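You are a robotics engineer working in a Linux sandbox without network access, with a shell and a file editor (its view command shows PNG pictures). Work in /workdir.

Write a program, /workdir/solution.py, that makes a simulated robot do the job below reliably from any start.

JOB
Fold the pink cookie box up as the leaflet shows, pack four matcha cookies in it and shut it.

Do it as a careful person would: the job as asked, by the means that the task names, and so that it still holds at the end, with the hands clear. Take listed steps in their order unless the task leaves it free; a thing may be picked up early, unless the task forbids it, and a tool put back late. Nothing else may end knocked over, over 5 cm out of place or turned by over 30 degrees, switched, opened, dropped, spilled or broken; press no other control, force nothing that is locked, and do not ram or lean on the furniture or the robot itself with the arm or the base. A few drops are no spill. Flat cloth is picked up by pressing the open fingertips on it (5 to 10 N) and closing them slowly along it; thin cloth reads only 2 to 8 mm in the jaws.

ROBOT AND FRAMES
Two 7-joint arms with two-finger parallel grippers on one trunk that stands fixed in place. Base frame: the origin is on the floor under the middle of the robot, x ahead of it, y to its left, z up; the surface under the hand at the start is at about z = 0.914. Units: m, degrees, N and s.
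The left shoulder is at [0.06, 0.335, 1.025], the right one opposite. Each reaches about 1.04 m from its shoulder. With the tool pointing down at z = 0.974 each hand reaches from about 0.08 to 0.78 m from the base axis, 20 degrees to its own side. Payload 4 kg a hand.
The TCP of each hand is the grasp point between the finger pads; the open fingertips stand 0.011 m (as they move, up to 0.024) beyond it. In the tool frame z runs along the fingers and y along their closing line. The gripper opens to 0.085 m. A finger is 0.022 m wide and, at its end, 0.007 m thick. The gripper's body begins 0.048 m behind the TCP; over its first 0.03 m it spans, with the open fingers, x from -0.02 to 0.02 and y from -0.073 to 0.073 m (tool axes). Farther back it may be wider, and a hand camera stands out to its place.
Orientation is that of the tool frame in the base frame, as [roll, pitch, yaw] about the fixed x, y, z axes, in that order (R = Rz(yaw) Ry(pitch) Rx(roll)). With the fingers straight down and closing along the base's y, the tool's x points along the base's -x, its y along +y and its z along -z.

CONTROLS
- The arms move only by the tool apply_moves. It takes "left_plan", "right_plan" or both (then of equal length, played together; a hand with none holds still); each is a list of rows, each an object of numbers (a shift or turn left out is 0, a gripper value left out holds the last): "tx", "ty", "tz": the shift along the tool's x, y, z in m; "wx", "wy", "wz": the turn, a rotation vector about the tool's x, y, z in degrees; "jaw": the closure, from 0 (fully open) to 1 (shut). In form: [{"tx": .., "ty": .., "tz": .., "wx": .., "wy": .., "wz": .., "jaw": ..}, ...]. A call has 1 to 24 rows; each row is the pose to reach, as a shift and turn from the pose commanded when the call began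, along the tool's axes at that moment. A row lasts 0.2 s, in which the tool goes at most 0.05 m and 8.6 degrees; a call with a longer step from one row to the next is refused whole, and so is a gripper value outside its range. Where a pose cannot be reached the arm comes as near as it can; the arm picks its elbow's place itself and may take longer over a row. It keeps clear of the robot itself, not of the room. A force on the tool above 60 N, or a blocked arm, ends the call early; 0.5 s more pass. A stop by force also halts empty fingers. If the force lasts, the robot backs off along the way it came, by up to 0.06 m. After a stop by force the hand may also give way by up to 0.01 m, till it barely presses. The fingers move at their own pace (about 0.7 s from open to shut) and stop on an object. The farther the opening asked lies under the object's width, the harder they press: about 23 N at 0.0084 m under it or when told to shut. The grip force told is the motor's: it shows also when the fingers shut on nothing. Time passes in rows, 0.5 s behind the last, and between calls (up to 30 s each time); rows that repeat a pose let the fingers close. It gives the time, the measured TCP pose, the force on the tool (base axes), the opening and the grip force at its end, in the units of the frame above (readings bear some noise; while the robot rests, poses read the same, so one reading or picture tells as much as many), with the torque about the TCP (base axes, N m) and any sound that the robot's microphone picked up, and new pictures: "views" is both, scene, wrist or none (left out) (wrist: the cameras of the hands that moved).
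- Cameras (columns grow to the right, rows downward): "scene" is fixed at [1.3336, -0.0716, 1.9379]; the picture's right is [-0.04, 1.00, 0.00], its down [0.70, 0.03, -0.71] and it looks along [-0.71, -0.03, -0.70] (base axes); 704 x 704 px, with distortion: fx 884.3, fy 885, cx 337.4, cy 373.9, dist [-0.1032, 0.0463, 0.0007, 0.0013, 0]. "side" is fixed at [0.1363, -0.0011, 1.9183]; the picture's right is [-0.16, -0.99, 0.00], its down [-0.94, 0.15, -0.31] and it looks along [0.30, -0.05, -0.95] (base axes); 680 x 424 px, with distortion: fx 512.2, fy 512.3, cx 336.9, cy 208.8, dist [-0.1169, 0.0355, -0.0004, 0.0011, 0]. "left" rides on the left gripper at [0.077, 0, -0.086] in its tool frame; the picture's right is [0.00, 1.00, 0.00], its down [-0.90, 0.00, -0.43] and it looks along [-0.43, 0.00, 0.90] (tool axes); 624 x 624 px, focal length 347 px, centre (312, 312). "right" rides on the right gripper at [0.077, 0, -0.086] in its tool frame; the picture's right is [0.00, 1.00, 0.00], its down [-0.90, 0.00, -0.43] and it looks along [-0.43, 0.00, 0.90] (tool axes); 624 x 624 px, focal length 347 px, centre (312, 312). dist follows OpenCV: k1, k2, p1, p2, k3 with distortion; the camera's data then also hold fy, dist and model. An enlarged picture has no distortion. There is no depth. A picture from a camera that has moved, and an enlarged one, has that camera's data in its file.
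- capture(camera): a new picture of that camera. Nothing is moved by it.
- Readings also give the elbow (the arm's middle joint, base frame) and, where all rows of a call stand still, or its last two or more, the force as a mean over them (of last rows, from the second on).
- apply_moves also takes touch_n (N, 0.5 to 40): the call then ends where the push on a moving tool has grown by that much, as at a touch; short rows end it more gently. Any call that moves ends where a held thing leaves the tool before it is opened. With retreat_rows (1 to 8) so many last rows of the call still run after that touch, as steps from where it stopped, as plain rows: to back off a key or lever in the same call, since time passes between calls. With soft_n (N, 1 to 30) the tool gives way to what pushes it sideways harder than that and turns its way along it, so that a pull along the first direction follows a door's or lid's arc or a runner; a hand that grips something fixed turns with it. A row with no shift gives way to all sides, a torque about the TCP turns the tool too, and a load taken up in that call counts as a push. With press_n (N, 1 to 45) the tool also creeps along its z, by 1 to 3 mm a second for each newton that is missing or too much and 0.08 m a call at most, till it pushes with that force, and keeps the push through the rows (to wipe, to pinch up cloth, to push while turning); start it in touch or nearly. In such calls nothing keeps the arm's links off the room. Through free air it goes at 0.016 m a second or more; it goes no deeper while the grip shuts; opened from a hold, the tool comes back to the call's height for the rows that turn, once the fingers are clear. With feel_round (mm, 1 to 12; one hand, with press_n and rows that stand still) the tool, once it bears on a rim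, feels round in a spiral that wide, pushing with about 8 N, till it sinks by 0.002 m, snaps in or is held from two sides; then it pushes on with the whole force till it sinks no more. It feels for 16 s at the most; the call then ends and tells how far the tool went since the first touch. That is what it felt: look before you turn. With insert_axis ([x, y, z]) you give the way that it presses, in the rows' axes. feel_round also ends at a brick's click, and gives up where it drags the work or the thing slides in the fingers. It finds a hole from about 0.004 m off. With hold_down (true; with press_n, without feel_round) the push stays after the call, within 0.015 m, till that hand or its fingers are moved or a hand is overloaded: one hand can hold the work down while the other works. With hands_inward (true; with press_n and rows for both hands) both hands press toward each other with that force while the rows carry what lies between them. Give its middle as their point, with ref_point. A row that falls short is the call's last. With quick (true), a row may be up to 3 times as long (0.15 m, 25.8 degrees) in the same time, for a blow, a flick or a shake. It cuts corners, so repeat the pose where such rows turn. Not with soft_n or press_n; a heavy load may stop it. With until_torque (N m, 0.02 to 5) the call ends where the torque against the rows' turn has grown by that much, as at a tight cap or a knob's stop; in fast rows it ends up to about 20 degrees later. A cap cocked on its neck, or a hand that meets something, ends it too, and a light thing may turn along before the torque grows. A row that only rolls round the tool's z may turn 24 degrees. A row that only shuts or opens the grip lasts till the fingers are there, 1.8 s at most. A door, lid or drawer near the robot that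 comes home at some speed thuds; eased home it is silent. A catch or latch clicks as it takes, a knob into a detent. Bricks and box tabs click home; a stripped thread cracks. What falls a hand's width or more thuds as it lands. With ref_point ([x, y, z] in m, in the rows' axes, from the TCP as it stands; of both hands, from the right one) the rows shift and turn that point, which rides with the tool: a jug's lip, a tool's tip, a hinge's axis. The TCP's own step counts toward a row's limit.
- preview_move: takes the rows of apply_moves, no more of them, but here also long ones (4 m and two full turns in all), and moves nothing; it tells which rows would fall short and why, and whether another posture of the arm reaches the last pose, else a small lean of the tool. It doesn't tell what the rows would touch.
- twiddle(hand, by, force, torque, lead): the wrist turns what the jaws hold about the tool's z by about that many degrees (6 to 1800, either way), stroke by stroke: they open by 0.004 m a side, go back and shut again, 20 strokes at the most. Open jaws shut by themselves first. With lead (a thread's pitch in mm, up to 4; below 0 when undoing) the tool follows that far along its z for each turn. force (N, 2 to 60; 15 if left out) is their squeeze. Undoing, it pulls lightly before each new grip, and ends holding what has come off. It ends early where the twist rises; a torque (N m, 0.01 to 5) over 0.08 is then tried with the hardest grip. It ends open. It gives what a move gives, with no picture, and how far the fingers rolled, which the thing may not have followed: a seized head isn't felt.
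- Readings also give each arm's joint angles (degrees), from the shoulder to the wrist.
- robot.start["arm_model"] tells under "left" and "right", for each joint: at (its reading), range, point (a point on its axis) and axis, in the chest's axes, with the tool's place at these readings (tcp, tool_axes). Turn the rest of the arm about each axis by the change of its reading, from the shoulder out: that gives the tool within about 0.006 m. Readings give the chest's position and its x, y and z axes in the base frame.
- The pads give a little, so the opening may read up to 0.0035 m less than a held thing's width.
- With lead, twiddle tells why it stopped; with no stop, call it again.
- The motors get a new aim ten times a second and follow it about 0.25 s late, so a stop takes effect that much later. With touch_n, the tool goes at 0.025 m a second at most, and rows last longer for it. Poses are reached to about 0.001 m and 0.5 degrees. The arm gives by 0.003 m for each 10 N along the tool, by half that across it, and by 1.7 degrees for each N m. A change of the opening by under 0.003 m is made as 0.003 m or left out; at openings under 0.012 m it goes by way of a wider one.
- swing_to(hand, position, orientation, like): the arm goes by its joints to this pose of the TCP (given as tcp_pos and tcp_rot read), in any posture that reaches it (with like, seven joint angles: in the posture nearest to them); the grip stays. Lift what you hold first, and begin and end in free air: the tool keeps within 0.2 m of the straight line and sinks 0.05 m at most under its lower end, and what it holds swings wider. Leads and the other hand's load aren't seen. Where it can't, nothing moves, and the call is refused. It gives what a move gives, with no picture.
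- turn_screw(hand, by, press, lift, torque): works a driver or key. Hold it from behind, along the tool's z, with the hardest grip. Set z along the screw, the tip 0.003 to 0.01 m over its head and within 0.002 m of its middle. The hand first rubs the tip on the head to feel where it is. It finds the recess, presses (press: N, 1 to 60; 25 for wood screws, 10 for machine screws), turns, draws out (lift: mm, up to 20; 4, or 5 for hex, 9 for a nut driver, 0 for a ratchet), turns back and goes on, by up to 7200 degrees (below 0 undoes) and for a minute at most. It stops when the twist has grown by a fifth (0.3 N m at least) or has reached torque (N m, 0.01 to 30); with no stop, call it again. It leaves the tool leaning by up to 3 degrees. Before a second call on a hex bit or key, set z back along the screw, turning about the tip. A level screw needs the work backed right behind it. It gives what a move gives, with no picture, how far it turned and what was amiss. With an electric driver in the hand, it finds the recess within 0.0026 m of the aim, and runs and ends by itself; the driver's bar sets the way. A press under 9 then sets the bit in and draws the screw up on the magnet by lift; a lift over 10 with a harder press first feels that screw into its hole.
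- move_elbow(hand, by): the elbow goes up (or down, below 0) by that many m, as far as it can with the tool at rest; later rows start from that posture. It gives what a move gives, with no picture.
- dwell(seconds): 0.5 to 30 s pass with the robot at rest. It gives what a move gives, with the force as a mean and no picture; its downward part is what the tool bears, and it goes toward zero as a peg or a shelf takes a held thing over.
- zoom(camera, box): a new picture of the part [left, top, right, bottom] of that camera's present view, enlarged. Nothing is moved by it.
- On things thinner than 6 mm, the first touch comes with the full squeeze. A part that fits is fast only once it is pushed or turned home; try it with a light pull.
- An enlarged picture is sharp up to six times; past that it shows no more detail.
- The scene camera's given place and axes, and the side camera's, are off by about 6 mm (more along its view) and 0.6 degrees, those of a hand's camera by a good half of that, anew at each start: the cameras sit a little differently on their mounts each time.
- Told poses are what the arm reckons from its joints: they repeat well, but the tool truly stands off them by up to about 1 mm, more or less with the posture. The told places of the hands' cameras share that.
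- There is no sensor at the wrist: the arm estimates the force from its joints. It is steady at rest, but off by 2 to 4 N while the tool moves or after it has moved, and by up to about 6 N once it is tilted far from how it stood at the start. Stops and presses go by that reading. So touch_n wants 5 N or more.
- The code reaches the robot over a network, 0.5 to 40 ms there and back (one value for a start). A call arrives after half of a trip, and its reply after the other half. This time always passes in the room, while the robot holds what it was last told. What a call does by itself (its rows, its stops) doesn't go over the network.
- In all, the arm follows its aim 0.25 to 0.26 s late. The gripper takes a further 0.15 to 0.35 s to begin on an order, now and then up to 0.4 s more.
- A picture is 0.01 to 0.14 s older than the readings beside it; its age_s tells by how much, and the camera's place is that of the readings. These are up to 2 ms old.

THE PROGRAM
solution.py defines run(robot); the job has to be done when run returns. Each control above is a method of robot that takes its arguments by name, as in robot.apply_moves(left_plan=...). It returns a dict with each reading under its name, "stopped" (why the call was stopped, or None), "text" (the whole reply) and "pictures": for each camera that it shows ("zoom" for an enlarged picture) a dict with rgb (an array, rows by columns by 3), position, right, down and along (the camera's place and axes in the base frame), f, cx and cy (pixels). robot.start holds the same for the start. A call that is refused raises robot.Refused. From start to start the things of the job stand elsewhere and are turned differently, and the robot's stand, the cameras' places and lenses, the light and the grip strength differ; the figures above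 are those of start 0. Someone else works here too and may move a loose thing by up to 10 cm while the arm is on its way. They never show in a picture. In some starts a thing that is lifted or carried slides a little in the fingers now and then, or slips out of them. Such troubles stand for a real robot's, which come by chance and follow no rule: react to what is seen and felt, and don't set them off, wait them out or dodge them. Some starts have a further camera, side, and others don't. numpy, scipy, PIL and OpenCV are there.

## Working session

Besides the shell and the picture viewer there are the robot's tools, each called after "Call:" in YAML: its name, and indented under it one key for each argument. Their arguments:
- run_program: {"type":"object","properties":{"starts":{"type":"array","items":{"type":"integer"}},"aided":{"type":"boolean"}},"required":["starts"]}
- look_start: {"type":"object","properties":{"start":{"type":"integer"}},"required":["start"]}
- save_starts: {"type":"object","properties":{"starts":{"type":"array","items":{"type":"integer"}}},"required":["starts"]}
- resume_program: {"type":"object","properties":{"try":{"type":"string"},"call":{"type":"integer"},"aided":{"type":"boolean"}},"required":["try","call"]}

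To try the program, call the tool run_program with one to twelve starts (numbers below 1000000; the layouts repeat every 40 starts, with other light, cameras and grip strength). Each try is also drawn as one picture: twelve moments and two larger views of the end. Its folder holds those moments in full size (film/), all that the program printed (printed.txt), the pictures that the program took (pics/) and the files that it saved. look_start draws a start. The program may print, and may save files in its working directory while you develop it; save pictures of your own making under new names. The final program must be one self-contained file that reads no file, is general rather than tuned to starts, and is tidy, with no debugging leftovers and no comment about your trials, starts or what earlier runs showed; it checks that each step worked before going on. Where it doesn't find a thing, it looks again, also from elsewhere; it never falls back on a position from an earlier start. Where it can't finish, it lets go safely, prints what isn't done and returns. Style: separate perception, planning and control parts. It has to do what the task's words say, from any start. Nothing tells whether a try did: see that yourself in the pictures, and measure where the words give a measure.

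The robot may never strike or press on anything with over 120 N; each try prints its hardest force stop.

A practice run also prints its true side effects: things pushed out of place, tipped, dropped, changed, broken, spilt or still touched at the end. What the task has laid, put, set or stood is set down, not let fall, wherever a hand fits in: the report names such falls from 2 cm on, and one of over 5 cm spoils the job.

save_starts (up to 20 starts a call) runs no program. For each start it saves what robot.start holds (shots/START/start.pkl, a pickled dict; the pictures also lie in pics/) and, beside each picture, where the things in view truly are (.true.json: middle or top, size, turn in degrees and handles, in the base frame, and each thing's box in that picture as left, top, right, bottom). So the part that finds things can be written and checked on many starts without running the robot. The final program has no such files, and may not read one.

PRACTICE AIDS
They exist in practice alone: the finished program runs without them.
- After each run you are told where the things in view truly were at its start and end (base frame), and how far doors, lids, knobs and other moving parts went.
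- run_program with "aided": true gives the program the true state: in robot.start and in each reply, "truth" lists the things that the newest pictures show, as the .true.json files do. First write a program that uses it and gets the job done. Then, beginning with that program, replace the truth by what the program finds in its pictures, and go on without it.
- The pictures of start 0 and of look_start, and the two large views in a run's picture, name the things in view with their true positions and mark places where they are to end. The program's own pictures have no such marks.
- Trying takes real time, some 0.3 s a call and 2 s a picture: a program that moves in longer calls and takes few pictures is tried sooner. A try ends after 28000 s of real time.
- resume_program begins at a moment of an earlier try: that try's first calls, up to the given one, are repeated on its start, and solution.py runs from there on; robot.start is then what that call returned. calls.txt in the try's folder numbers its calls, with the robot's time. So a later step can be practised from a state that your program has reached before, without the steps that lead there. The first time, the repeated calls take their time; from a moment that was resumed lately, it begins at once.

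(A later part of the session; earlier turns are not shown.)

```bash
cd /workdir && cat src/c_plan.py
```

```text
# ======================================================================================
# Planning: hand poses and paths in the box frame, and where to put the box
# ======================================================================================

class Way(NamedTuple):
    pose: np.ndarray
    opening: float


def hand_pose(tip, yaw, lean=(0, 0), opening=0.0, contact=(0, 0)):
    """The tool pose that puts a point at the fingertips on `tip`.

    At yaw 0 the jaws close along Y and the camera is at -X. `lean` tilts the wrist toward X
    and Y. `contact` is the point's place in X and Y beside the middle of the fingertips.
    """
    tilt = turn((-lean[1], lean[0], 0))
    rotation = tilt @ turn((0, 0, yaw)) @ FINGERS_DOWN
    return frame(rotation, tip - tilt @ (*contact, 0) - rotation[:, 2] * finger_length(opening))


def backed_off(pose, distance):
    return pose @ shift(z=-distance)


def steps(start, end, size):
    return np.linspace(start, end, int(np.ceil(abs(end - start) / size)) + 1)


def easiest(arm, box, paths):
    """The first of the paths that the arm reaches with a bent elbow, else the last."""
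    for path in paths:
        if all(arm.reaches(box.frame @ pose) for pose in path[::4] + path[-1:]):
            break
    return path


def eased(arm, pose, pivot=None):
    """A pose in the base frame, tilted toward the shoulder as far as the arm needs to reach it."""
    pivot = apply(pose, (0, 0, 20)) if pivot is None else np.asarray(pivot)
    axis = np.cross((0, 0, 1), arm.points[0] - pivot)
    for angle in range(0, 45, 4):
        leaning = turn_about(pivot, axis / np.linalg.norm(axis) * angle) @ pose
        if arm.reaches(leaning):
            return leaning
    return pose


def view_pose(arm, x, y, height, yaw):
    """A pose from which the hand's camera looks past the fingers at a spot on the counter."""
    tip = (x + 45 * cos(yaw), y + 45 * sin(yaw), COUNTER_Z + height)
    return eased(arm, hand_pose(tip, yaw), (x, y, COUNTER_Z))


# Views of the flat blank: a spot beside its middle, a height and a yaw. They differ in yaw and
# height, so that they tell where each camera sits on its hand.
SURVEY = {RIGHT: ((0, -90, 220, -90), (0, -60, 130, -180), (0, -30, 220, -270)),
          LEFT: ((0, 90, 220, 90), (0, 60, 130, 270), (0, 190, 240, 180))}


def parking(hand, box):
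    """Where a hand waits, out of the other's way."""
    if hand == LEFT:
        return hand_pose((330, 430, COUNTER_Z + 150), 150)
    return hand_pose((340, min(-330, box.y - 280) if box else -330, COUNTER_Z + 230), -130)


class EdgeStroke(NamedTuple):
    """The side of the shut fingers picks a flat panel up by its edge and pushes it over."""
    panel: str
    length: float
    along: float            # the place along the crease where it is picked up
    drift: float            # how far the fingers wander along the crease, away from the other hand
    yaw: float
    hand: str = RIGHT
    force: float = 14.0     # on the edge; 0 for a row of panels, which curls and so sets the force itself
    ajar: float = 48.0      # how far it is picked up

    @property
    def outward(self):
        return np.array([*PANELS[self.panel].outward, 0.0])

    def _hinge(self, wander=0.0):
        return np.array([*PANELS[self.panel].hinge, 0.0]) + np.abs(PANELS[self.panel].axis) * (self.along + wander)

    def beside(self, reach, height, wander=0.0):
        """The fingers' side `reach` outside the crease, their tips at `height`."""
        return hand_pose(self._hinge(wander) + self.outward * (reach + PAD_WIDTH / 2) + (0, 0, height), self.yaw)

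    def outside(self, angle):
        """Clear of the panel's edge, and low enough to push it."""
        return self.beside(self.length * cos(angle) + 7, max(4.0, self.length * sin(angle) - 15))

    def lifting(self, angle, rock=0.0, twist=1.0):
        """The fingers at the edge of the rising panel.

        They rock on one corner, so that the other takes the edge up by friction. Twisting then
        hands the edge over to the low corner's side, where it can't slip off.
        """
        along = np.abs(PANELS[self.panel].axis)
        bite = 5.0 if self.force else np.interp(angle, (5, 30), (3.5, 9))
        pose = self.beside(self.length * cos(angle) - bite, self.length * sin(angle) - 1)
        corner = apply(pose, (0, 0, finger_length(0))) - self.outward * PAD_WIDTH / 2 - along * PAD_THICKNESS
        sense = np.cross(self.outward, along)[2]
        return (turn_about(corner, np.cross(along, (0, 0, 1)) * rock)
                @ turn_about(corner, (0, 0, 5 * sense * twist)) @ pose)

    def pushing(self, angle, overlap=11.0):
        overlap += np.interp(angle, (40, 80), (3, 0))
        wander = self.drift * np.clip((angle - 50) / 50, 0, 1)
        bite = np.interp(angle, (15, 30, 60), (3, 6, 2)) - CARD / 2 * sin(angle)
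        if angle < 90:      # the edge bears on the fingers' side; later their tips bear on the face
            return self.beside(self.length * cos(angle) - bite, max(0.0, self.length * sin(angle) - overlap), wander)
        radius = self.length - overlap
        return self.beside(radius * cos(angle) - bite, radius * sin(angle) + CARD / 2 * (1 - cos(angle)), wander)


EDGE_STROKES = {stroke.panel: stroke for stroke in (
    EdgeStroke("near side", WALL, -10, -35, -180), EdgeStroke("far side", WALL, -20, -25, -180),
    EdgeStroke("front wall", WALL + WALL_TOP + INNER_WALL, 0, 0, 270, LEFT, force=0.0, ajar=78.0),
    EdgeStroke("flap", FLAP, 0, 0, -270),
    EdgeStroke("near wing", WING, -243, 0, -180), EdgeStroke("far wing", WING, -243, 0, -180))}


def ear_pose(box, ear, angle, lean, gap=0.0):
    """The shut fingers against the outside of an ear that stands at `angle`."""
    side = PANELS[ear].parent
    sx, sy = PANELS[side].outward[0], PANELS[ear].outward[1]
    pose = box.folded({ear: angle}).panel_frames()[ear]
    up, normal = pose[:3, 0] * sx, pose[:3, 2]
    spot = apply(pose, (sx * HALF_X, sy * (EAR_Y + 42), CARD / 2))
    tip = spot + up * (22 - spot[2] + max(0.0, 0.7 * (spot[2] - CARD / 2))) / up[2]
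    finger = block((-PAD_WIDTH / 2, PAD_WIDTH / 2), (-PAD_THICKNESS, PAD_THICKNESS), (0, -28))
    depth = (finger @ hand_pose(tip, 180, (0, lean))[:3, :3].T @ normal).max() + CARD / 2 + gap
    level = normal * (1, 1, 0)
    return hand_pose(tip - level * depth / (level @ normal), 180, (0, lean))


def on_front_ears(height):
    """The wide open fingers, one over each front ear."""
    return hand_pose((0, EAR_Y, height), 270, opening=MAX_OPENING)


PINCH_OPENING = 35.0
PINCH = hand_pose((-HALF_X - 0.5, 0, 14), -90)       # the fingers astride the near side


def tray_tip(angle):
    """The motion that tips the tray over its back crease."""
    return turn_about((0, -HALF_Y, CARD / 2), (angle, 0, 0))


def tray_push(angle, lean, gap=0.0):
    """The fingertips on the outside of the front wall, where they tip the tray by friction."""
    normal = tray_tip(angle)[:3, 1]
    corners = block((-PAD_WIDTH / 2, PAD_WIDTH / 2), (-PAD_THICKNESS, PAD_THICKNESS), (0,))
    stand_off = (corners @ hand_pose((0, 0, 0), 180, lean)[:3, :3].T @ normal).max()
    bite = np.interp(angle, (0, 90), (7, 4))
    return hand_pose(apply(tray_tip(angle), (0, HALF_Y + CARD / 2 + stand_off - bite + gap, 27)), 180, lean)


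def tray_press(angle):
    """The fingertips on the base of the tipped tray."""
    return hand_pose(apply(tray_tip(angle), (0, -25, CARD + 2)), -270, (0, -10), contact=(0, PAD_WIDTH / 2 * min(1, angle / 10)))


def astride(inner, outer, opening=None):
    """Jaws that close along Y, with a fingertip on each of two points (y, z)."""
    span = np.subtract(outer, inner)
    opening = opening or np.hypot(*span)
    lean = max(0.0, np.degrees(np.arctan2(-span[1], span[0])))
    return Way(hand_pose((0, *inner), 180, (0, lean), opening, (0, -opening / 2)), opening)


def wall_lift(angle, opening):
    """The back of the inner finger under the front wall and the panels that it carries."""
    radial, normal = np.array([cos(angle), sin(angle)]), np.array([sin(angle), -cos(angle)])
    if angle < 70:
        spot = 107 * radial - 18 * np.array([sin(20), cos(20)])
    else:
        spot = 90 * radial
    y, z = spot + CARD / 2 * normal + (HALF_Y, CARD / 2)
    return hand_pose((0, y, z), 180, (0, 20), opening, (0, -opening / 2 - PAD_THICKNESS))


def wall_roll(angle):
    """The inner finger rolls the inner wall by `angle` from upright; the outer one backs the front wall."""
    top = min(96.0, max(angle / 2, angle - 14))
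    crease = np.array([HALF_Y - WALL_TOP * sin(top), WALL + CARD / 2 + WALL_TOP * cos(top)])
    if angle > 156:         # the tabs drag on the base; the finger slides up the wall, which lifts them
        crease = np.array([75.3, CARD - 52 * cos(angle)])
    radius = np.interp(angle, (100, 150, 160, 180), (33, 41, 41, 33))
    spot = crease + radius * np.array([-sin(angle), cos(angle)]) + CARD / 2 * np.array([cos(angle), sin(angle)])
    if angle < 100:
        return Way(hand_pose((0, *spot), 180, (0, 20), 55, (0, -55 / 2 - PAD_THICKNESS)), 55)
    return astride(spot, (HALF_Y + CARD / 2 + (angle < 175), min(33.0, spot[1])))


def wall_gather(gap):
    """Wide jaws over a front wall that is already curled; the outer finger stands it up."""
    return Way(hand_pose((0, HALF_Y + CARD / 2 + gap, 30), 180, (0, 40), 80, (0, 40)), 80)


def lid_point(back, lid, radius, outside=CARD / 2):
    """(y, z) of a point on the lid's outside, `radius` from its crease."""
    slope = back + lid
    return (np.array([-HALF_Y, CARD / 2]) + WALL * np.array([-cos(back), sin(back)])
            + radius * np.array([-cos(slope), sin(slope)]) - outside * np.array([sin(slope), cos(slope)]))


def lid_push(back, lid, radius=LID - 16, gap=0.0):
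    """The shut fingers behind the lid, which they raise by its end and then push over."""
    if back + lid < 75:
        y, z = lid_point(back, lid, LID) + 16 * np.array([sin(25), -cos(25)])
    else:
        y, z = lid_point(back, lid, radius)
    return hand_pose((0, y - gap, z), -270, (0, -25), contact=(0, PAD_WIDTH / 2))


STOP_OPENING = 70.0


def wall_stop(end, gap=0.0):
    """The open fingers just outside the front (+1) or back (-1) wall, so that the box can't slide."""
    spot = (0, end * (HALF_Y + CARD / 2 + 0.5 + gap), 32)
    return hand_pose(spot, 90, (0, 40 if end > 0 else -25), STOP_OPENING, (0, -end * PAD_WIDTH / 2))


def lid_tuck(lid, flap, radius=20.0, opening=None):
    """One fingertip on the lid and the other on the flap, `radius` under their crease."""
    slope = 90 - lid - flap
    on_flap = (lid_point(90, lid, LID, 0) + radius * np.array([cos(slope), sin(slope)])
               + CARD / 2 * np.array([-sin(slope), cos(slope)]))
    return astride(lid_point(90, lid, LID - 25), on_flap, opening=opening)


class Slot(NamedTuple):
    """A cookie's place. The jaws close along the diagonal, and the wrist leans away from the walls."""
    x: float
    y: float
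    yaw: float
    lean: float             # toward the camera


SLOTS = (Slot(28, -31, 135, -11), Slot(-28, -31, 225, 11), Slot(28, 25, 225, -11), Slot(-28, 25, 135, 5))
# The grip is asked 3 to 4 mm under a cookie's width: nearer to it, the jaws drive on and dent it.
COOKIE_OPENING, COOKIE_GRIP, COOKIE_RELEASE = 66.0, 45.2, 56.0


def cookie_pose(foot, yaw, lean):
    """The fingers round the upper part of a cookie whose underside is centred on `foot`."""
    tip = np.add(foot, (0, 0, 7.5))
    return hand_pose(tip, yaw, (-lean * cos(yaw), -lean * sin(yaw)), 2 * COOKIE_RADIUS)


def distance_to_box(box, points):
    """How far points on the counter lie outside the box as it is seen from above."""
    hulls = [cv2.convexHull(corners[:, :2].astype(np.float32)) for corners in box.panel_corners().values()]
    return np.array([min(-cv2.pointPolygonTest(hull, (float(x), float(y)), True) for hull in hulls)
                     for x, y, *_ in points])


def choose_grasp(arm, cookie, lean, others, box, counter):
    """Yaw and lean of the reachable grasp on a cookie that leaves the most room round the hand."""
    def room(pose):
        parts = [apply(pose, part) for part in hand_blocks(COOKIE_OPENING)]
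        tips, knuckles = np.vstack([part[:4] for part in parts[0:4:2]]), np.vstack(parts[0:4:2])
        whole = np.vstack(parts)
        gaps = [distance_to_box(box, knuckles).min(), counter.room_behind(whole).min()]
        gaps += [np.linalg.norm((tips - other)[:, :2], axis=1).min() - COOKIE_RADIUS for other in others]
        return min(15.0, *gaps)

    options = []
    for more in (0, 8, 16):
        for yaw in range(30, 300, 15):
            pose = cookie_pose(cookie, yaw, lean + more * np.sign(lean))
            if arm.reaches(shift(z=25) @ pose):
                options.append((room(pose) - more / 2 - abs(yaw - 165) / 100, yaw, lean + more * np.sign(lean)))
    if not options:
        raise JobError("a cookie lies out of reach")
    return max(options)[1:]


def between(box, goal, share):
    return box.moved(share * (goal.x - box.x), share * (goal.y - box.y), share * (goal.yaw - box.yaw))


def plan_slide(box, counter, cookies, y, least_y, margin):
    """Places that take the box to where both hands reach all round it, without pushing a cookie.

    It ends at `y` or as near as leaves `margin` to the cookies, and room for the finger that
    picks up the front wall. Where no way is free, the freest is taken.
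    """
    def gaps(place):
        return distance_to_box(place, cookies).min(initial=np.inf) - COOKIE_RADIUS

    def finger_gap(place):
        finger = (place.frame @ EDGE_STROKES["front wall"].outside(0))[:3, 3]
        distances = [np.linalg.norm((cookie - finger)[:2]) for cookie in cookies if place["front wall"] < 20]
        return min(distances, default=np.inf) - COOKIE_RADIUS - 18

    best = None
    x = np.clip(480, counter.edge + 95, counter.edge + 150)
    for end in (replace(box, x=x, y=value, yaw=0.0) for value in steps(y, least_y, 10)):
        for route in ([end], [replace(box, y=min(end.y, box.y)), end]):
            passed = [between(a, b, share) for a, b in zip([box] + route, route) for share in (0.25, 0.5, 0.75, 1)]
            room = min(*map(gaps, passed), gaps(end) - margin, finger_gap(end))
            if room >= 0:
                return route
            if best is None or room > best[0] + 2:
                best = room, route
    return best[1]


def is_near(box, goal):
    return abs(box.yaw) < 5 and -7 < box.x - goal.x < 20 and -18 < box.y - goal.y < 6


def carried(box, local, actual):
    """The box, moved along with a hand that holds it at the pose `local` in its frame."""
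    pose = actual @ inverse(local)
    return replace(box, x=pose[0, 3], y=pose[1, 3], yaw=np.degrees(np.arctan2(pose[1, 0], pose[0, 0])))


def sort_cookies(arm, box, cookies):
    """The free slots, and the cookies that are in none.

    Strays in the box come first, then the farthest: the first slot suits a wrist that leans far.
    """
    def rank(cookie):
        return np.abs(apply(inverse(box.frame), cookie)).max() < HALF_Y, np.linalg.norm(cookie - arm.points[0])

    free, loose = list(SLOTS), []
    for cookie in sorted(cookies, key=rank, reverse=True):
        x, y, _ = apply(inverse(box.frame), cookie)
        taken = [slot for slot in free if np.hypot(x - slot.x, y - slot.y) < 12]
        if taken:
            free.remove(taken[0])
        else:
            loose.append(cookie)
    return free, loose


def is_shut(box):
    return box["back wall"] > 80 and box["back wall"] + box["lid"] > 175
```

```bash
cd /workdir && cat src/d_control.py
```

```text
# ======================================================================================
# Control
# ======================================================================================

FAST, STEADY, SLOW, CREEP = 40.0, 12.0, 6.0, 3.0      # mm a row
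MAX_ROWS, MAX_TURN = 24, 8.0
SWIVEL = {LEFT: -3.0, RIGHT: 8.0}                      # both elbows keep toward the robot's left
YAW_MIDDLE = {LEFT: 160.0, RIGHT: -160.0}              # of the range of each wrist


def split_rotation(hand, rotation):
    """A tool's rotation as a tilt (a rotation vector) and a yaw within the wrist's range."""
    axis = np.cross((0, 0, -1), rotation[:, 2])
    tilt = axis / (np.linalg.norm(axis) + 1e-12) * np.degrees(np.arccos(np.clip(-rotation[2, 2], -1, 1)))
    level = turn(-tilt) @ rotation @ FINGERS_DOWN
    yaw = np.degrees(np.arctan2(level[1, 0], level[0, 0]))
    return np.array([*tilt, (yaw - YAW_MIDDLE[hand] + 180) % 360 - 180 + YAW_MIDDLE[hand]])


def rows_between(hand, start, end, step):
    """Poses from after `start` up to `end`, each within a row's reach of the last."""
    a, b = (np.r_[pose[:3, 3], split_rotation(hand, pose[:3, :3])] for pose in (start, end))
    angle = np.linalg.norm(b[3:6] - a[3:6]) + abs(b[6] - a[6])
    count = max(1, int(np.ceil(max(np.linalg.norm(b[:3] - a[:3]) / step, angle / MAX_TURN))))
    return [frame(turn(v[3:6]) @ turn((0, 0, v[6])) @ FINGERS_DOWN, v[:3]) for v in np.linspace(a, b, count + 1)[1:]]


class Arms:
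    """Moves the hands, one at a time, through poses in the base frame."""

    def __init__(self, robot):
        self.robot = robot
        self.reading = robot.start
        self.models = {hand: ArmModel(robot.start, hand) for hand in (LEFT, RIGHT)}
        self.aim = {hand: self.pose(hand) for hand in (LEFT, RIGHT)}
        self.heard = ""

    # ---- Readings

    def pose(self, hand):
        rotation = Rotation.from_euler("xyz", self.reading[f"{hand}_tcp_rot"], degrees=True)
        return frame(rotation.as_matrix(), np.array(self.reading[f"{hand}_tcp_pos"]) * 1000)

    def opening(self, hand):
        return float(np.clip(self.reading[f"{hand}_opening"] * 1000, 0, MAX_OPENING))

    def holds(self, hand, width):
        return -1.7 < self.opening(hand) - width < 3

    def tip(self, hand):
        return apply(self.pose(hand), (0, 0, finger_length(self.opening(hand))))

    def force(self, hand):
        return np.array(self.reading[f"{hand}_force"])

    def angles(self, hand):
        return np.array(self.reading[f"{hand}_joint angles"])

    def outline(self):
        """Convex parts that enclose both arms and hands."""
        parts = []
        for hand, model in self.models.items():
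            parts += [apply(self.pose(hand), part) for part in hand_blocks(self.opening(hand))]
            joints = model.forward(self.angles(hand))[1][[1, 3, 5, 6]]
            girth = block((-50, 50), (-50, 50), (-50, 50))
            parts += [np.vstack([a + girth, b + girth]) for a, b in zip(joints[:2], joints[1:3])]
            parts.append(apply(self.pose(hand), block((-47, 47), (-47, 47), (-150, -330))))
        return parts

    def picture(self, camera):
        return self.robot.capture(camera=camera)["pictures"][camera]

    # ---- Moves

    def _note(self, reply):
        self.reading = reply
        self.heard += reply.get("heard") or ""

    def resync(self, hand):
        """Take the measured pose for the commanded one; true when nothing pushes on the hand."""
        self.aim[hand] = self.pose(hand)

    def _play(self, hand, poses, opening=None, **options):
        rows = []
        for pose in poses:
            change = inverse(self.aim[hand]) @ pose
            values = np.r_[change[:3, 3] / 1000, turn_vector(change[:3, :3])]
            rows.append(dict(zip(("tx", "ty", "tz", "wx", "wy", "wz"), values.tolist())))
            if opening is not None:
                rows[-1]["jaw"] = float(np.clip(1 - opening / MAX_OPENING, 0, 1))
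        self._note(self.robot.apply_moves(**{f"{hand}_plan": rows}, **options))
        self.aim[hand] = poses[-1]

    def follow(self, hand, path, step=FAST, opening=None, pause=0, holding=None):
        """Go through the poses. Returns False if a held thing, `holding` wide, is lost on the way."""
        rows = []
        for start, end in zip([self.aim[hand]] + path, path):
            rows += rows_between(hand, start, end, step)
        rows += rows[-1:] * pause
        setbacks = 0
        while rows:
            self._play(hand, rows[:MAX_ROWS], opening)
            if holding and not self.holds(hand, holding):
                self.resync(hand)
                return False
            stopped = self.reading["stopped"] or ""
            short = re.search(r"out of reach[^:]*: row (\d+)", self.reading["text"])
            if not stopped and not short:
                rows = rows[MAX_ROWS:]
                continue
            self.resync(hand)
            setbacks += 1
            if stopped and "left the tool" not in stopped or setbacks > 4:
                raise JobError(f"the {hand} hand can't go on ({stopped or 'out of reach'})")
            # Card that slid off a fingertip, or a corner cut short, is no reason to stop.
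            row = short or re.search(r"row (\d+)", stopped)
            rest = rows[min(int(row.group(1)) if row else 0, len(rows) - 1):]
            if np.linalg.norm(rest[0][:3, 3] - self.aim[hand][:3, 3]) < 3 and len(rest) == 1 and short:
                break
            rows = rows_between(hand, self.aim[hand], rest[0], step) + rest[1:]
        return True

    def grip(self, hand, opening):
        self.follow(hand, [self.aim[hand]], opening=opening, pause=4)

    def wait(self, seconds):
        self._note(self.robot.dwell(seconds=seconds))

    def press(self, hand, direction, force, path, hold_down=False):
        """Keep pushing along `direction` while going through the poses, one a row."""
        axis = self.aim[hand][:3, :3].T @ direction
        self._play(hand, path, press_n=force, insert_axis=axis.tolist(), hold_down=hold_down)
        self.resync(hand)

    def centre_wrist(self, hand):
        """Roll the tool till the last joint is in the middle of its range."""
        axis = self.models[hand].forward(self.angles(hand))[2][6] @ self.aim[hand][:3, :3]
        roll = -self.angles(hand)[6] * np.sign(axis[2])
        self._play(hand, [self.aim[hand] @ frame(turn((0, 0, a))) for a in np.linspace(0, roll, 12)[1:]], 0)

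    def set_elbow(self, hand, swivel, slack):
        """Bring the elbow round, in free air, if it has wandered."""
        if abs(self.angles(hand)[2] - swivel) < slack:
            return
        angles = self.models[hand].posture(self.pose(hand), swivel)
        if angles is None:
            return
        try:
            self._note(self.robot.swing_to(hand=hand, position=list(self.reading[f"{hand}_tcp_pos"]),
                                           orientation=list(self.reading[f"{hand}_tcp_rot"]), like=angles.tolist()))
        except self.robot.Refused:
            return
        self.resync(hand)

    def raised(self, hand, pose, height):
        return eased(self.models[hand], shift(z=max(0.0, height - pose[2, 3])) @ pose)

    def rise(self, hand, height, step=FAST):
        """Go straight up till the TCP is at `height`."""
        if height > self.aim[hand][2, 3] + 1:
            self.follow(hand, [self.raised(hand, self.aim[hand], height)], step)

    def travel(self, hand, goal, height, opening=None, swivel=None):
        """Go up till the TCP is at `height`, across, and down to a pose in free air."""
        self.rise(hand, height)
        self.set_elbow(hand, SWIVEL[hand], 20)
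        path = [self.raised(hand, goal, level) for level in ([height, 0] if height > goal[2, 3] else [0])]
        self.follow(hand, path, opening=opening, pause=1)
        self.resync(hand)
        self.set_elbow(hand, SWIVEL[hand] if swivel is None else swivel, 12)
```

```bash
cd /workdir && cat src/e_job.py
```

```text
# ======================================================================================
# The job
# ======================================================================================

TRIES = 3
OTHER = {LEFT: RIGHT, RIGHT: LEFT}
OUTWARD = {LEFT: 1, RIGHT: -1}
HOLD_FORCE = 35.0
SPRING_BACK = 0.57          # the share of a fold that stays once it has been held for a while
CARD_READING, COOKIE_READING = 2.8, 48.2


class Job:
    """Each step looks at the box, acts, looks again and is repeated if it fell short."""

    def __init__(self, robot):
        self.arms = Arms(robot)
        self.eyes = Eyes(self.arms)
        self.holder = None      # the hand that pins the box,
        self.pin = None         # and where
        self.first_y = None     # where the blank lay; the room's right side is clear from there

    @property
    def box(self):
        return self.eyes.box

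    def stages(self):
        return [("finding the box", self.survey),
                ("folding the sides", self.fold_sides),
                ("folding the ears", self.fold_ears),
                ("folding the front wall", self.fold_front_wall),
                ("folding the back wall", self.fold_back_wall),
                ("folding the flap and wings", self.fold_flap_and_wings),
                ("setting the tray level", self.lower_tray),
                ("packing the cookies", self.pack_cookies),
                ("shutting the lid", self.shut_lid)]

    # ---- Getting about and looking

    def go(self, hand, *poses, **options):
        """Go through poses in the box frame."""
        return self.arms.follow(hand, [self.box.frame @ pose for pose in poses], **options)

    def safe_height(self):
        top = max(corners[:, 2].max() for corners in self.box.panel_corners().values()) if self.box else 0
        return max(top + 55, COUNTER_Z + 125)

    def above(self, hand, pose):
        return self.arms.raised(hand, self.box.frame @ pose, self.safe_height())

    def rise(self, hand):
        self.arms.rise(hand, self.safe_height())

    def park(self, hand):
        self.arms.travel(hand, parking(hand, self.box), self.safe_height(), opening=0)

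    def look(self, hand, expected=None):
        """Find where the box is now; `expected` gives the folds that have just been changed."""
        expected = expected or {}
        self.eyes.box = self.box.folded(expected)
        views = [self.eyes.view(camera) for camera in ([hand, "scene"] if expected else [hand])]
        if self.eyes.track(views, list(expected)):
            return
        views += [self.eyes.view(camera) for camera in self.eyes.cameras if camera != hand]
        if self.eyes.track(views, list(expected)):
            return
        self.arms.rise(hand, self.safe_height() + 90)
        if not self.eyes.track(views + [self.eyes.view(hand)], list(expected)):
            raise JobError("the box can't be made out")

    def approach(self, hand, pose, opening=0.0, swivel=None):
        """Hover over a pose in the box frame, and follow the box if it has been moved meanwhile."""
        for _ in range(TRIES + 1):
            goal = self.box.frame @ pose
            self.arms.travel(hand, self.above(hand, pose), self.safe_height(), opening, swivel)
            self.look(hand)
            moved = np.linalg.norm((self.box.frame @ pose - goal)[:2, 3])
            if moved < 15:
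                if moved > 2:
                    self.arms.follow(hand, [self.above(hand, pose)])
                return
        raise JobError("the box doesn't stay put")

    def view_from(self, hand, x, y, height, yaw):
        self.arms.travel(hand, view_pose(self.arms.models[hand], x, y, height, yaw), self.safe_height(), opening=0)
        return self.eyes.view(hand)

    def survey(self):
        """Find the blank, the cookies and the free part of the counter, and calibrate the cameras."""
        for hand in (LEFT, RIGHT):
            self.arms.centre_wrist(hand)
            self.park(hand)
        for _ in range(TRIES):
            self.search()
            views = []
            for hand in (RIGHT, LEFT):
                for x, y, height, yaw in SURVEY[hand]:
                    views.append(self.view_from(hand, self.box.x + x, self.box.y + y, height, yaw))
                self.park(hand)
            views += [self.eyes.view(camera) for camera in self.eyes.cameras if camera not in (LEFT, RIGHT)]
            if self.eyes.calibrate(views):
                self.eyes.measure_counter(views)
                self.eyes.spot_cookies(views)
                self.first_y = self.box.y
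                return
        raise JobError("the views of the blank don't agree")

    def search(self):
        views = [self.eyes.view(camera) for camera in self.eyes.cameras]
        for hand, y, yaw in ((RIGHT, -250, -180), (LEFT, 150, 180), (None, 0, 0)):
            if self.eyes.find_blank(views):
                return
            if hand:
                views.append(self.view_from(hand, 520, y, 240, yaw))
                self.park(hand)
        raise JobError("no flat pink blank is in sight")

    # ---- Holding and shifting the box

    def hold(self, hand, x, y, lean):
        """Pin the box to the counter with shut fingers; the wrist leans away from the other hand."""
        upright = hand_pose((x, y, 9), 180, (0, OUTWARD[hand] * lean))
        pose = inverse(self.box.frame) @ eased(self.arms.models[hand], self.box.frame @ upright)
        self.approach(hand, pose)
        self.go(hand, pose, step=STEADY)
        self.arms.press(hand, (0, 0, -1), HOLD_FORCE, [self.arms.aim[hand]] * 9, hold_down=True)
        if self.arms.tip(hand)[2] > COUNTER_Z + 11:
            raise JobError("the fingers don't come down on the card")
        self.let_go()
        self.holder, self.pin = hand, (x, y, lean)

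    def keep_hold(self):
        """Pin the box anew if the hold has given way or the box isn't under it as planned."""
        hand = self.holder
        place = apply(inverse(self.box.frame), self.arms.tip(hand))
        if self.arms.force(hand)[2] < HOLD_FORCE / 2 or np.linalg.norm(place[:2] - self.pin[:2]) > 20:
            self.let_go()
            self.park(OTHER[hand])
            self.hold(hand, *self.pin)

    def let_go(self):
        """Lift the hand that pins the box, slowly at first."""
        hand, self.holder = self.holder, None
        if hand:
            self.arms.rise(hand, self.arms.aim[hand][2, 3] + 30, SLOW)
            self.rise(hand)
            self.arms.resync(hand)

    def pinch(self):
        """Take the box by its near side."""
        for _ in range(TRIES):
            self.approach(RIGHT, PINCH, PINCH_OPENING)
            self.go(RIGHT, PINCH, step=STEADY)
            self.arms.grip(RIGHT, 0)
            if self.arms.holds(RIGHT, CARD_READING):
                return
            self.unpinch()
        raise JobError("the fingers don't get hold of the side")

    def unpinch(self):
        self.arms.grip(RIGHT, PINCH_OPENING)
        self.arms.follow(RIGHT, [backed_off(self.arms.aim[RIGHT], 55)], step=STEADY)
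        self.rise(RIGHT)

    def slide(self, route):
        """Draw the pinched box through the places of a route."""
        for place in route:
            path = [between(self.box, place, share).frame @ PINCH for share in np.linspace(0, 1, 7)[1:]]
            held = self.arms.follow(RIGHT, path, step=STEADY, holding=CARD_READING)
            self.eyes.box = carried(self.box, PINCH, self.arms.aim[RIGHT])
            if not held:
                return

    def put_in_place(self, y, margin):
        """Slide the box to where both hands can work on it, as near to `y` as the cookies allow."""
        def route():
            return plan_slide(self.box, self.eyes.counter, self.eyes.cookies, y, self.first_y - 50, margin)

        for _ in range(TRIES):
            if is_near(self.box, route()[-1]):
                return
            self.let_go()
            self.park(LEFT)
            self.pinch()
            self.slide(route())
            self.unpinch()
            self.look(RIGHT)

    # ---- Folding

    def pick_up_edge(self, stroke):
        """Press on the cut edge of a flat panel and let friction take it up, so that it stays ajar."""
        self.go(stroke.hand, shift(*stroke.outward * 12) @ stroke.lifting(0), stroke.lifting(0), step=CREEP)
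        path = [stroke.lifting(0)] * 3 + [stroke.lifting(rock / 5, rock) for rock in (5, 10, 15, 20)]
        path += [stroke.lifting(4, 20, twist) for twist in (0, -1)]
        path += [stroke.lifting(angle, 20, -1) for angle in np.linspace(7, stroke.ajar, 15)]
        if stroke.force:
            inward = -self.box.frame[:3, :3] @ stroke.outward
            self.arms.press(stroke.hand, inward, stroke.force, [self.box.frame @ pose for pose in path])
        else:
            self.go(stroke.hand, *path, step=STEADY)
            self.arms.wait(4)
        self.go(stroke.hand, stroke.beside(stroke.length + 8, stroke.length * sin(stroke.ajar)), step=STEADY, pause=1)
        self.arms.resync(stroke.hand)
        return stroke.ajar / 2

    def push_over(self, stroke, push_to, seconds):
        rest = push_to * SPRING_BACK
        self.go(stroke.hand, *[stroke.pushing(a) for a in steps(self.box[stroke.panel] - 4, push_to, 8)], step=8)
        self.arms.wait(seconds)
        self.go(stroke.hand, *[stroke.pushing(a, 8) for a in steps(push_to, rest - 30, 5)[1:]], step=SLOW)
        return rest

    def fold_by_edge(self, panel, push_to, least, seconds):
        """Fold a panel well past its place, so that it springs back to `least` or more."""
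        stroke = EDGE_STROKES[panel]
        hand = stroke.hand
        if self.box[panel] >= least:
            return
        self.approach(hand, stroke.outside(self.box[panel]))
        for _ in range(2 * TRIES):
            self.keep_hold()
            angle = self.box[panel]
            self.arms.travel(hand, self.above(hand, stroke.outside(angle)), self.safe_height(), opening=0)
            self.go(hand, stroke.outside(angle), step=2 * STEADY)
            if angle > 0.8 * least:
                push_to = min(172.0, push_to + (least + 3 - angle) / SPRING_BACK)
            if angle < 14 or not stroke.force:
                expected = {panel: self.pick_up_edge(stroke)}
            else:
                expected = {panel: self.push_over(stroke, push_to, seconds)}
                expected.update({ear: -15 for ear in EARS if PANELS[ear].parent == panel})
            self.rise(hand)
            self.look(hand, expected)
            if self.box[panel] >= least:
                return
        raise JobError(f"the {panel} doesn't stay folded")

    def fold_sides(self):
        self.hold(LEFT, 0, 45, 24)
        self.fold_by_edge("near side", 151, 78, 15)
        self.put_in_place(max(self.first_y, -100), margin=8)
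        if not self.holder:
            self.park(RIGHT)
            self.hold(LEFT, 0, 45, 24)
        self.fold_by_edge("far side", 156, 78, 15)

    def fold_ear(self, hand, ear, push_to):
        for _ in range(TRIES):
            angles = steps(self.box[ear] - 6, push_to, 9)
            start, *path = easiest(self.arms.models[hand], self.box, (
                [ear_pose(self.box, ear, angles[0], OUTWARD[hand] * lean, gap=7)]
                + [ear_pose(self.box, ear, angle, OUTWARD[hand] * lean) for angle in angles] for lean in (0, 10, 20, 30)))
            self.approach(hand, start)
            self.go(hand, start, step=2 * STEADY)
            self.go(hand, *path, step=STEADY)
            self.arms.wait(5)
            self.go(hand, *[pose for pose, angle in zip(path, angles) if angle > 62][::-1], step=STEADY)
            self.rise(hand)
            self.look(hand, {ear: push_to * SPRING_BACK})
            if self.box[ear] >= 76:
                return
            push_to = min(168, push_to + 8)
        raise JobError(f"the {ear} doesn't stay folded")

    def fold_ears(self):
        for ear in ("far back ear", "near back ear"):
            self.fold_ear(RIGHT, ear, 160)
        self.hold(RIGHT, 0, -40, 20)
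        for ear in ("far front ear", "near front ear"):
            self.fold_ear(LEFT, ear, 150)

    def level_ears(self):
        """Press the front ears down, which stands the sides upright; else the wall's top rides on them."""
        self.approach(LEFT, on_front_ears(66), MAX_OPENING)
        self.go(LEFT, on_front_ears(66), step=2 * STEADY)
        self.go(LEFT, on_front_ears(46), step=SLOW)
        self.arms.wait(4)
        self.rise(LEFT)
        self.look(LEFT, {"near side": 88, "far side": 88})

    def roll_front_wall(self):
        """Raise the front wall and roll its top and the inner wall over the ears."""
        if self.box["wall top"] + self.box["inner wall"] < 45:
            angle = self.box["front wall"] - 4
            start = shift(y=20) @ wall_lift(angle, 0)
            self.approach(LEFT, start)
            self.go(LEFT, start, step=2 * STEADY)
            self.go(LEFT, *[wall_lift(a, 0) for a in steps(angle, 88, 6)], step=STEADY)
            ways = [Way(wall_lift(88, opening), opening) for opening in (18, 36, 55)]
            ways += [wall_roll(angle) for angle in (30, 60, 90)]
        else:
            start = wall_gather(WALL * cos(self.box["front wall"]) + 6)
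            self.approach(LEFT, start.pose, start.opening)
            self.go(LEFT, start.pose, step=2 * STEADY)
            ways = [wall_gather(0)]
        for way in ways + [wall_roll(angle) for angle in (110, 130, 150, 160, 170, 180)]:
            self.go(LEFT, way.pose, step=5, opening=way.opening, pause=2)
        self.arms.grip(LEFT, 0)
        self.arms.grip(LEFT, 30)
        self.rise(LEFT)

    def latch_front_wall(self):
        """Press on the wall's top, which sends the tabs home."""
        top = hand_pose((0, HALF_Y - WALL_TOP, 58), 180, (0, 10))
        self.arms.travel(LEFT, self.above(LEFT, top), self.safe_height(), opening=0)
        self.go(LEFT, top, step=2 * STEADY)
        self.arms.press(LEFT, (0, 0, -1), 22, [self.arms.aim[LEFT]] * 8)
        self.rise(LEFT)

    def fold_front_wall(self):
        self.level_ears()
        self.fold_by_edge("front wall", 0, 20, 0)
        self.arms.heard = ""
        for _ in range(TRIES + 1):
            self.keep_hold()
            self.roll_front_wall()
            self.look(LEFT, {"front wall": 90, "wall top": 81, "inner wall": 98})
            if self.box["front wall"] > 80 and self.arms.heard.count("click") < 2:
                self.latch_front_wall()
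            if self.box["front wall"] > 80 and self.arms.heard.count("click") >= 2:
                return
        raise JobError("the front wall doesn't lock")

    def fold_back_wall(self):
        """Hold the lid flat and tip the tray over the back crease."""
        self.put_in_place(max(self.first_y + 20, -110), margin=35)
        self.let_go()
        self.hold(RIGHT, 0, -175, 27)
        for _ in range(TRIES):
            first = self.box["back wall"] if self.box.tipped else 0
            angles = steps(max(0, first - 3), 89, 3)
            start, *path = easiest(self.arms.models[LEFT], self.box, (
                [tray_push(angles[0], lean, gap=17)] + [tray_push(angle, lean) for angle in angles]
                for lean in ((0, 20), (-10, 25), (-18, 30), (-25, 35))))
            self.approach(LEFT, start)
            self.keep_hold()
            self.go(LEFT, start, step=2 * STEADY)
            self.go(LEFT, path[0], step=CREEP)
            self.go(LEFT, *path[1:], step=STEADY)
            self.arms.wait(8)
            back = [pose for pose, angle in zip(path, angles) if angle > 56][::-1]
            self.go(LEFT, *back, shift(y=30, z=30) @ back[-1], step=STEADY)
            self.eyes.box = replace(self.box.folded({"back wall": 48}), tipped=True)
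            self.rise(LEFT)
            self.look(LEFT, {"back wall": 48})
            if self.box["back wall"] > 35:
                return
        raise JobError("the back wall doesn't stay folded")

    def fold_flap_and_wings(self):
        self.let_go()
        self.park(RIGHT)
        self.hold(LEFT, 0, -185, 24)
        self.fold_by_edge("flap", 106, 48, 5)
        for wing in ("near wing", "far wing"):
            self.fold_by_edge(wing, 168, 88, 5)
        self.let_go()
        self.park(LEFT)

    def lower_tray(self):
        """Press the tipped tray back onto the counter, which lifts the lid again."""
        start, *path = [tray_press(angle) for angle in steps(self.box["back wall"] + 12, 0, 4)]
        self.approach(RIGHT, start)
        self.go(RIGHT, start, step=2 * STEADY)
        self.go(RIGHT, *path, step=CREEP, pause=2)
        self.eyes.box = replace(self.box, tipped=False)
        self.rise(RIGHT)
        self.look(RIGHT, {"back wall": self.box["back wall"]})
        self.park(RIGHT)

    # ---- Packing

    def look_for_cookies(self, *cameras):
        self.eyes.spot_cookies([self.eyes.view(camera) for camera in cameras])

    def search_cookies(self):
        """Look over the counter from high up, on both sides of the box."""
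        for y in (330, 130, -70):
            view = self.view_from(LEFT, self.box.x + 30, self.box.y + y, 240, 90)
            self.eyes.spot_cookies([view, self.eyes.view("scene")])
            if len(self.eyes.cookies) >= len(SLOTS):
                return

    def pick_cookie(self, cookie, least_lean):
        """Take the cookie seen at this place, after a last look from just above it. Returns the lean, or None."""
        for _ in range(TRIES):
            others = [other for other in self.eyes.cookies if other is not cookie]
            yaw, lean = choose_grasp(self.arms.models[LEFT], cookie, least_lean, others, self.box, self.eyes.counter)
            grasp = cookie_pose(cookie, yaw, lean)
            self.arms.travel(LEFT, shift(z=55) @ grasp, self.safe_height(), COOKIE_OPENING)
            self.look_for_cookies(LEFT)
            seen = min(self.eyes.cookies, key=lambda place: np.linalg.norm(place - cookie), default=None)
            if seen is None or np.linalg.norm(seen - cookie) > 40:
                return None
            if np.linalg.norm(seen - cookie) < 8:
                self.arms.follow(LEFT, [shift(*seen - cookie + (0, 0, z)) @ grasp for z in (25, 0)], step=STEADY)
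                self.arms.grip(LEFT, COOKIE_GRIP)
                self.eyes.forget_cookie(seen)
                return lean if self.arms.holds(LEFT, COOKIE_READING) else None
            cookie = seen
        return None

    def place_cookie(self, slot):
        def pose(height):
            return cookie_pose((slot.x, slot.y, CARD + height), slot.yaw, slot.lean)

        def carried_to(pose):
            return self.arms.raised(LEFT, pose, COUNTER_Z + WALL + 42)

        path = [carried_to(self.arms.aim[LEFT]), carried_to(self.box.frame @ pose(0))]
        if not self.arms.follow(LEFT, path, step=30, pause=1, holding=COOKIE_READING):
            return
        self.look(LEFT)
        path = [carried_to(self.box.frame @ pose(0)), self.box.frame @ pose(3)]
        if self.arms.follow(LEFT, path, step=STEADY, holding=COOKIE_READING):
            self.arms.grip(LEFT, COOKIE_RELEASE)

    def pack_cookies(self):
        self.look_for_cookies(LEFT, "scene")
        for _ in range(TRIES * len(SLOTS)):
            if len(self.eyes.cookies) < len(SLOTS):
                self.search_cookies()
            free, loose = sort_cookies(self.arms.models[LEFT], self.box, self.eyes.cookies)
            if not free:
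                return
            if not loose:
                break
            lean = self.pick_cookie(loose[0], free[0].lean)
            if lean:
                self.place_cookie(free[0]._replace(lean=lean))
            else:
                self.arms.grip(LEFT, COOKIE_RELEASE)
            self.rise(LEFT)
            self.look_for_cookies(LEFT, "scene")
        raise JobError("a cookie is missing from the box")

    # ---- Shutting

    def stop_box(self, hand, end, gap):
        """Set the open fingers against the front or back wall, from `gap` away."""
        self.approach(hand, wall_stop(end, gap), STOP_OPENING)
        self.go(hand, wall_stop(end, gap), step=2 * STEADY)
        self.go(hand, wall_stop(end), step=8)

    def bend_lid(self):
        """Raise the back wall by the lid and bend the lid over till its wings hook behind the ears."""
        back, lid = self.box["back wall"], self.box["lid"]
        self.stop_box(LEFT, 1, 10)
        self.approach(RIGHT, lid_push(back, lid, gap=35))
        self.go(RIGHT, lid_push(back, lid, gap=35), step=2 * STEADY)
        self.go(RIGHT, *[lid_push(a, lid + 4) for a in steps(back - 2, 90, 5)],
                *[lid_push(90, a, 85) for a in steps(lid + 4, 76, 6)], step=STEADY)
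        self.arms.wait(8)
        self.go(RIGHT, lid_push(90, 68, 85), step=CREEP)
        self.go(LEFT, shift(y=35, z=25) @ wall_stop(1), shift(y=60, z=110) @ wall_stop(1))
        self.eyes.box = self.box.folded({"back wall": 84, "lid": 74})

    def take_over_lid(self):
        """The left hand takes over holding the lid down, and the right one goes behind the back wall."""
        ways = [lid_tuck(angle, 62, opening=STOP_OPENING).pose for angle in (56, 63, 69)]
        self.arms.travel(LEFT, self.above(LEFT, ways[0]), self.safe_height(), STOP_OPENING)
        self.look(LEFT, {"back wall": 84, "lid": 74})
        self.go(LEFT, *ways, step=STEADY)
        self.go(RIGHT, lid_push(90, 45, 75), step=STEADY)
        self.go(RIGHT, shift(z=75) @ wall_stop(-1, 25), wall_stop(-1, 25), step=2 * STEADY, opening=STOP_OPENING)
        self.go(RIGHT, wall_stop(-1), step=SLOW)

    def tuck_lid(self):
        """Bring the lid down with one finger while the other bends the flap in behind the front wall."""
        for way in (lid_tuck(68, 50), lid_tuck(68, 80), lid_tuck(69, 108), lid_tuck(74, 110), lid_tuck(79, 106),
                    lid_tuck(83, 85, 12), lid_tuck(84, 60, 12, 50)):
            self.go(LEFT, way.pose, step=5, opening=way.opening, pause=2)
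        self.arms.rise(LEFT, self.arms.aim[LEFT][2, 3] + 30, SLOW)
        self.rise(LEFT)
        self.look(LEFT, {"back wall": 87, "lid": 86, "flap": 90})

    def press_lid(self):
        self.go(LEFT, hand_pose((0, 50, 85), 180, (0, 10)), opening=0, pause=3)
        self.go(LEFT, hand_pose((0, 50, 51.5), 180, (0, 10)), step=SLOW)
        self.arms.wait(8)
        self.arms.rise(LEFT, self.safe_height(), STEADY)

    def shut_lid(self):
        for _ in range(TRIES):
            self.bend_lid()
            self.take_over_lid()
            self.tuck_lid()
            if self.box["lid"] > 78:
                self.press_lid()
            self.go(RIGHT, wall_stop(-1, 45), step=STEADY)
            self.park(RIGHT)
            self.arms.wait(3)
            self.look(LEFT, {"back wall": 88, "lid": 92})
            if is_shut(self.box):
                return
        raise JobError("the lid doesn't stay shut")

    # ---- Ending

    def clear_hands(self):
        """Let go of everything and take both hands away."""
        self.let_go()
        if self.arms.holds(RIGHT, CARD_READING):
            self.unpinch()
        for hand in (LEFT, RIGHT):
            self.park(hand)


def run(robot):
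    job = Job(robot)
    stages = job.stages()
    for number, (_, stage) in enumerate(stages):
        try:
            stage()
        except (JobError, robot.Refused) as error:
            print(f"Stopped: {error}. Not done: {', '.join(name for name, _ in stages[number:])}.")
            break
    else:
        print("The box is folded, packed with four cookies and shut.")
    try:
        job.clear_hands()
    except (JobError, robot.Refused) as error:
        print(f"The hands couldn't be taken clear: {error}.")
```

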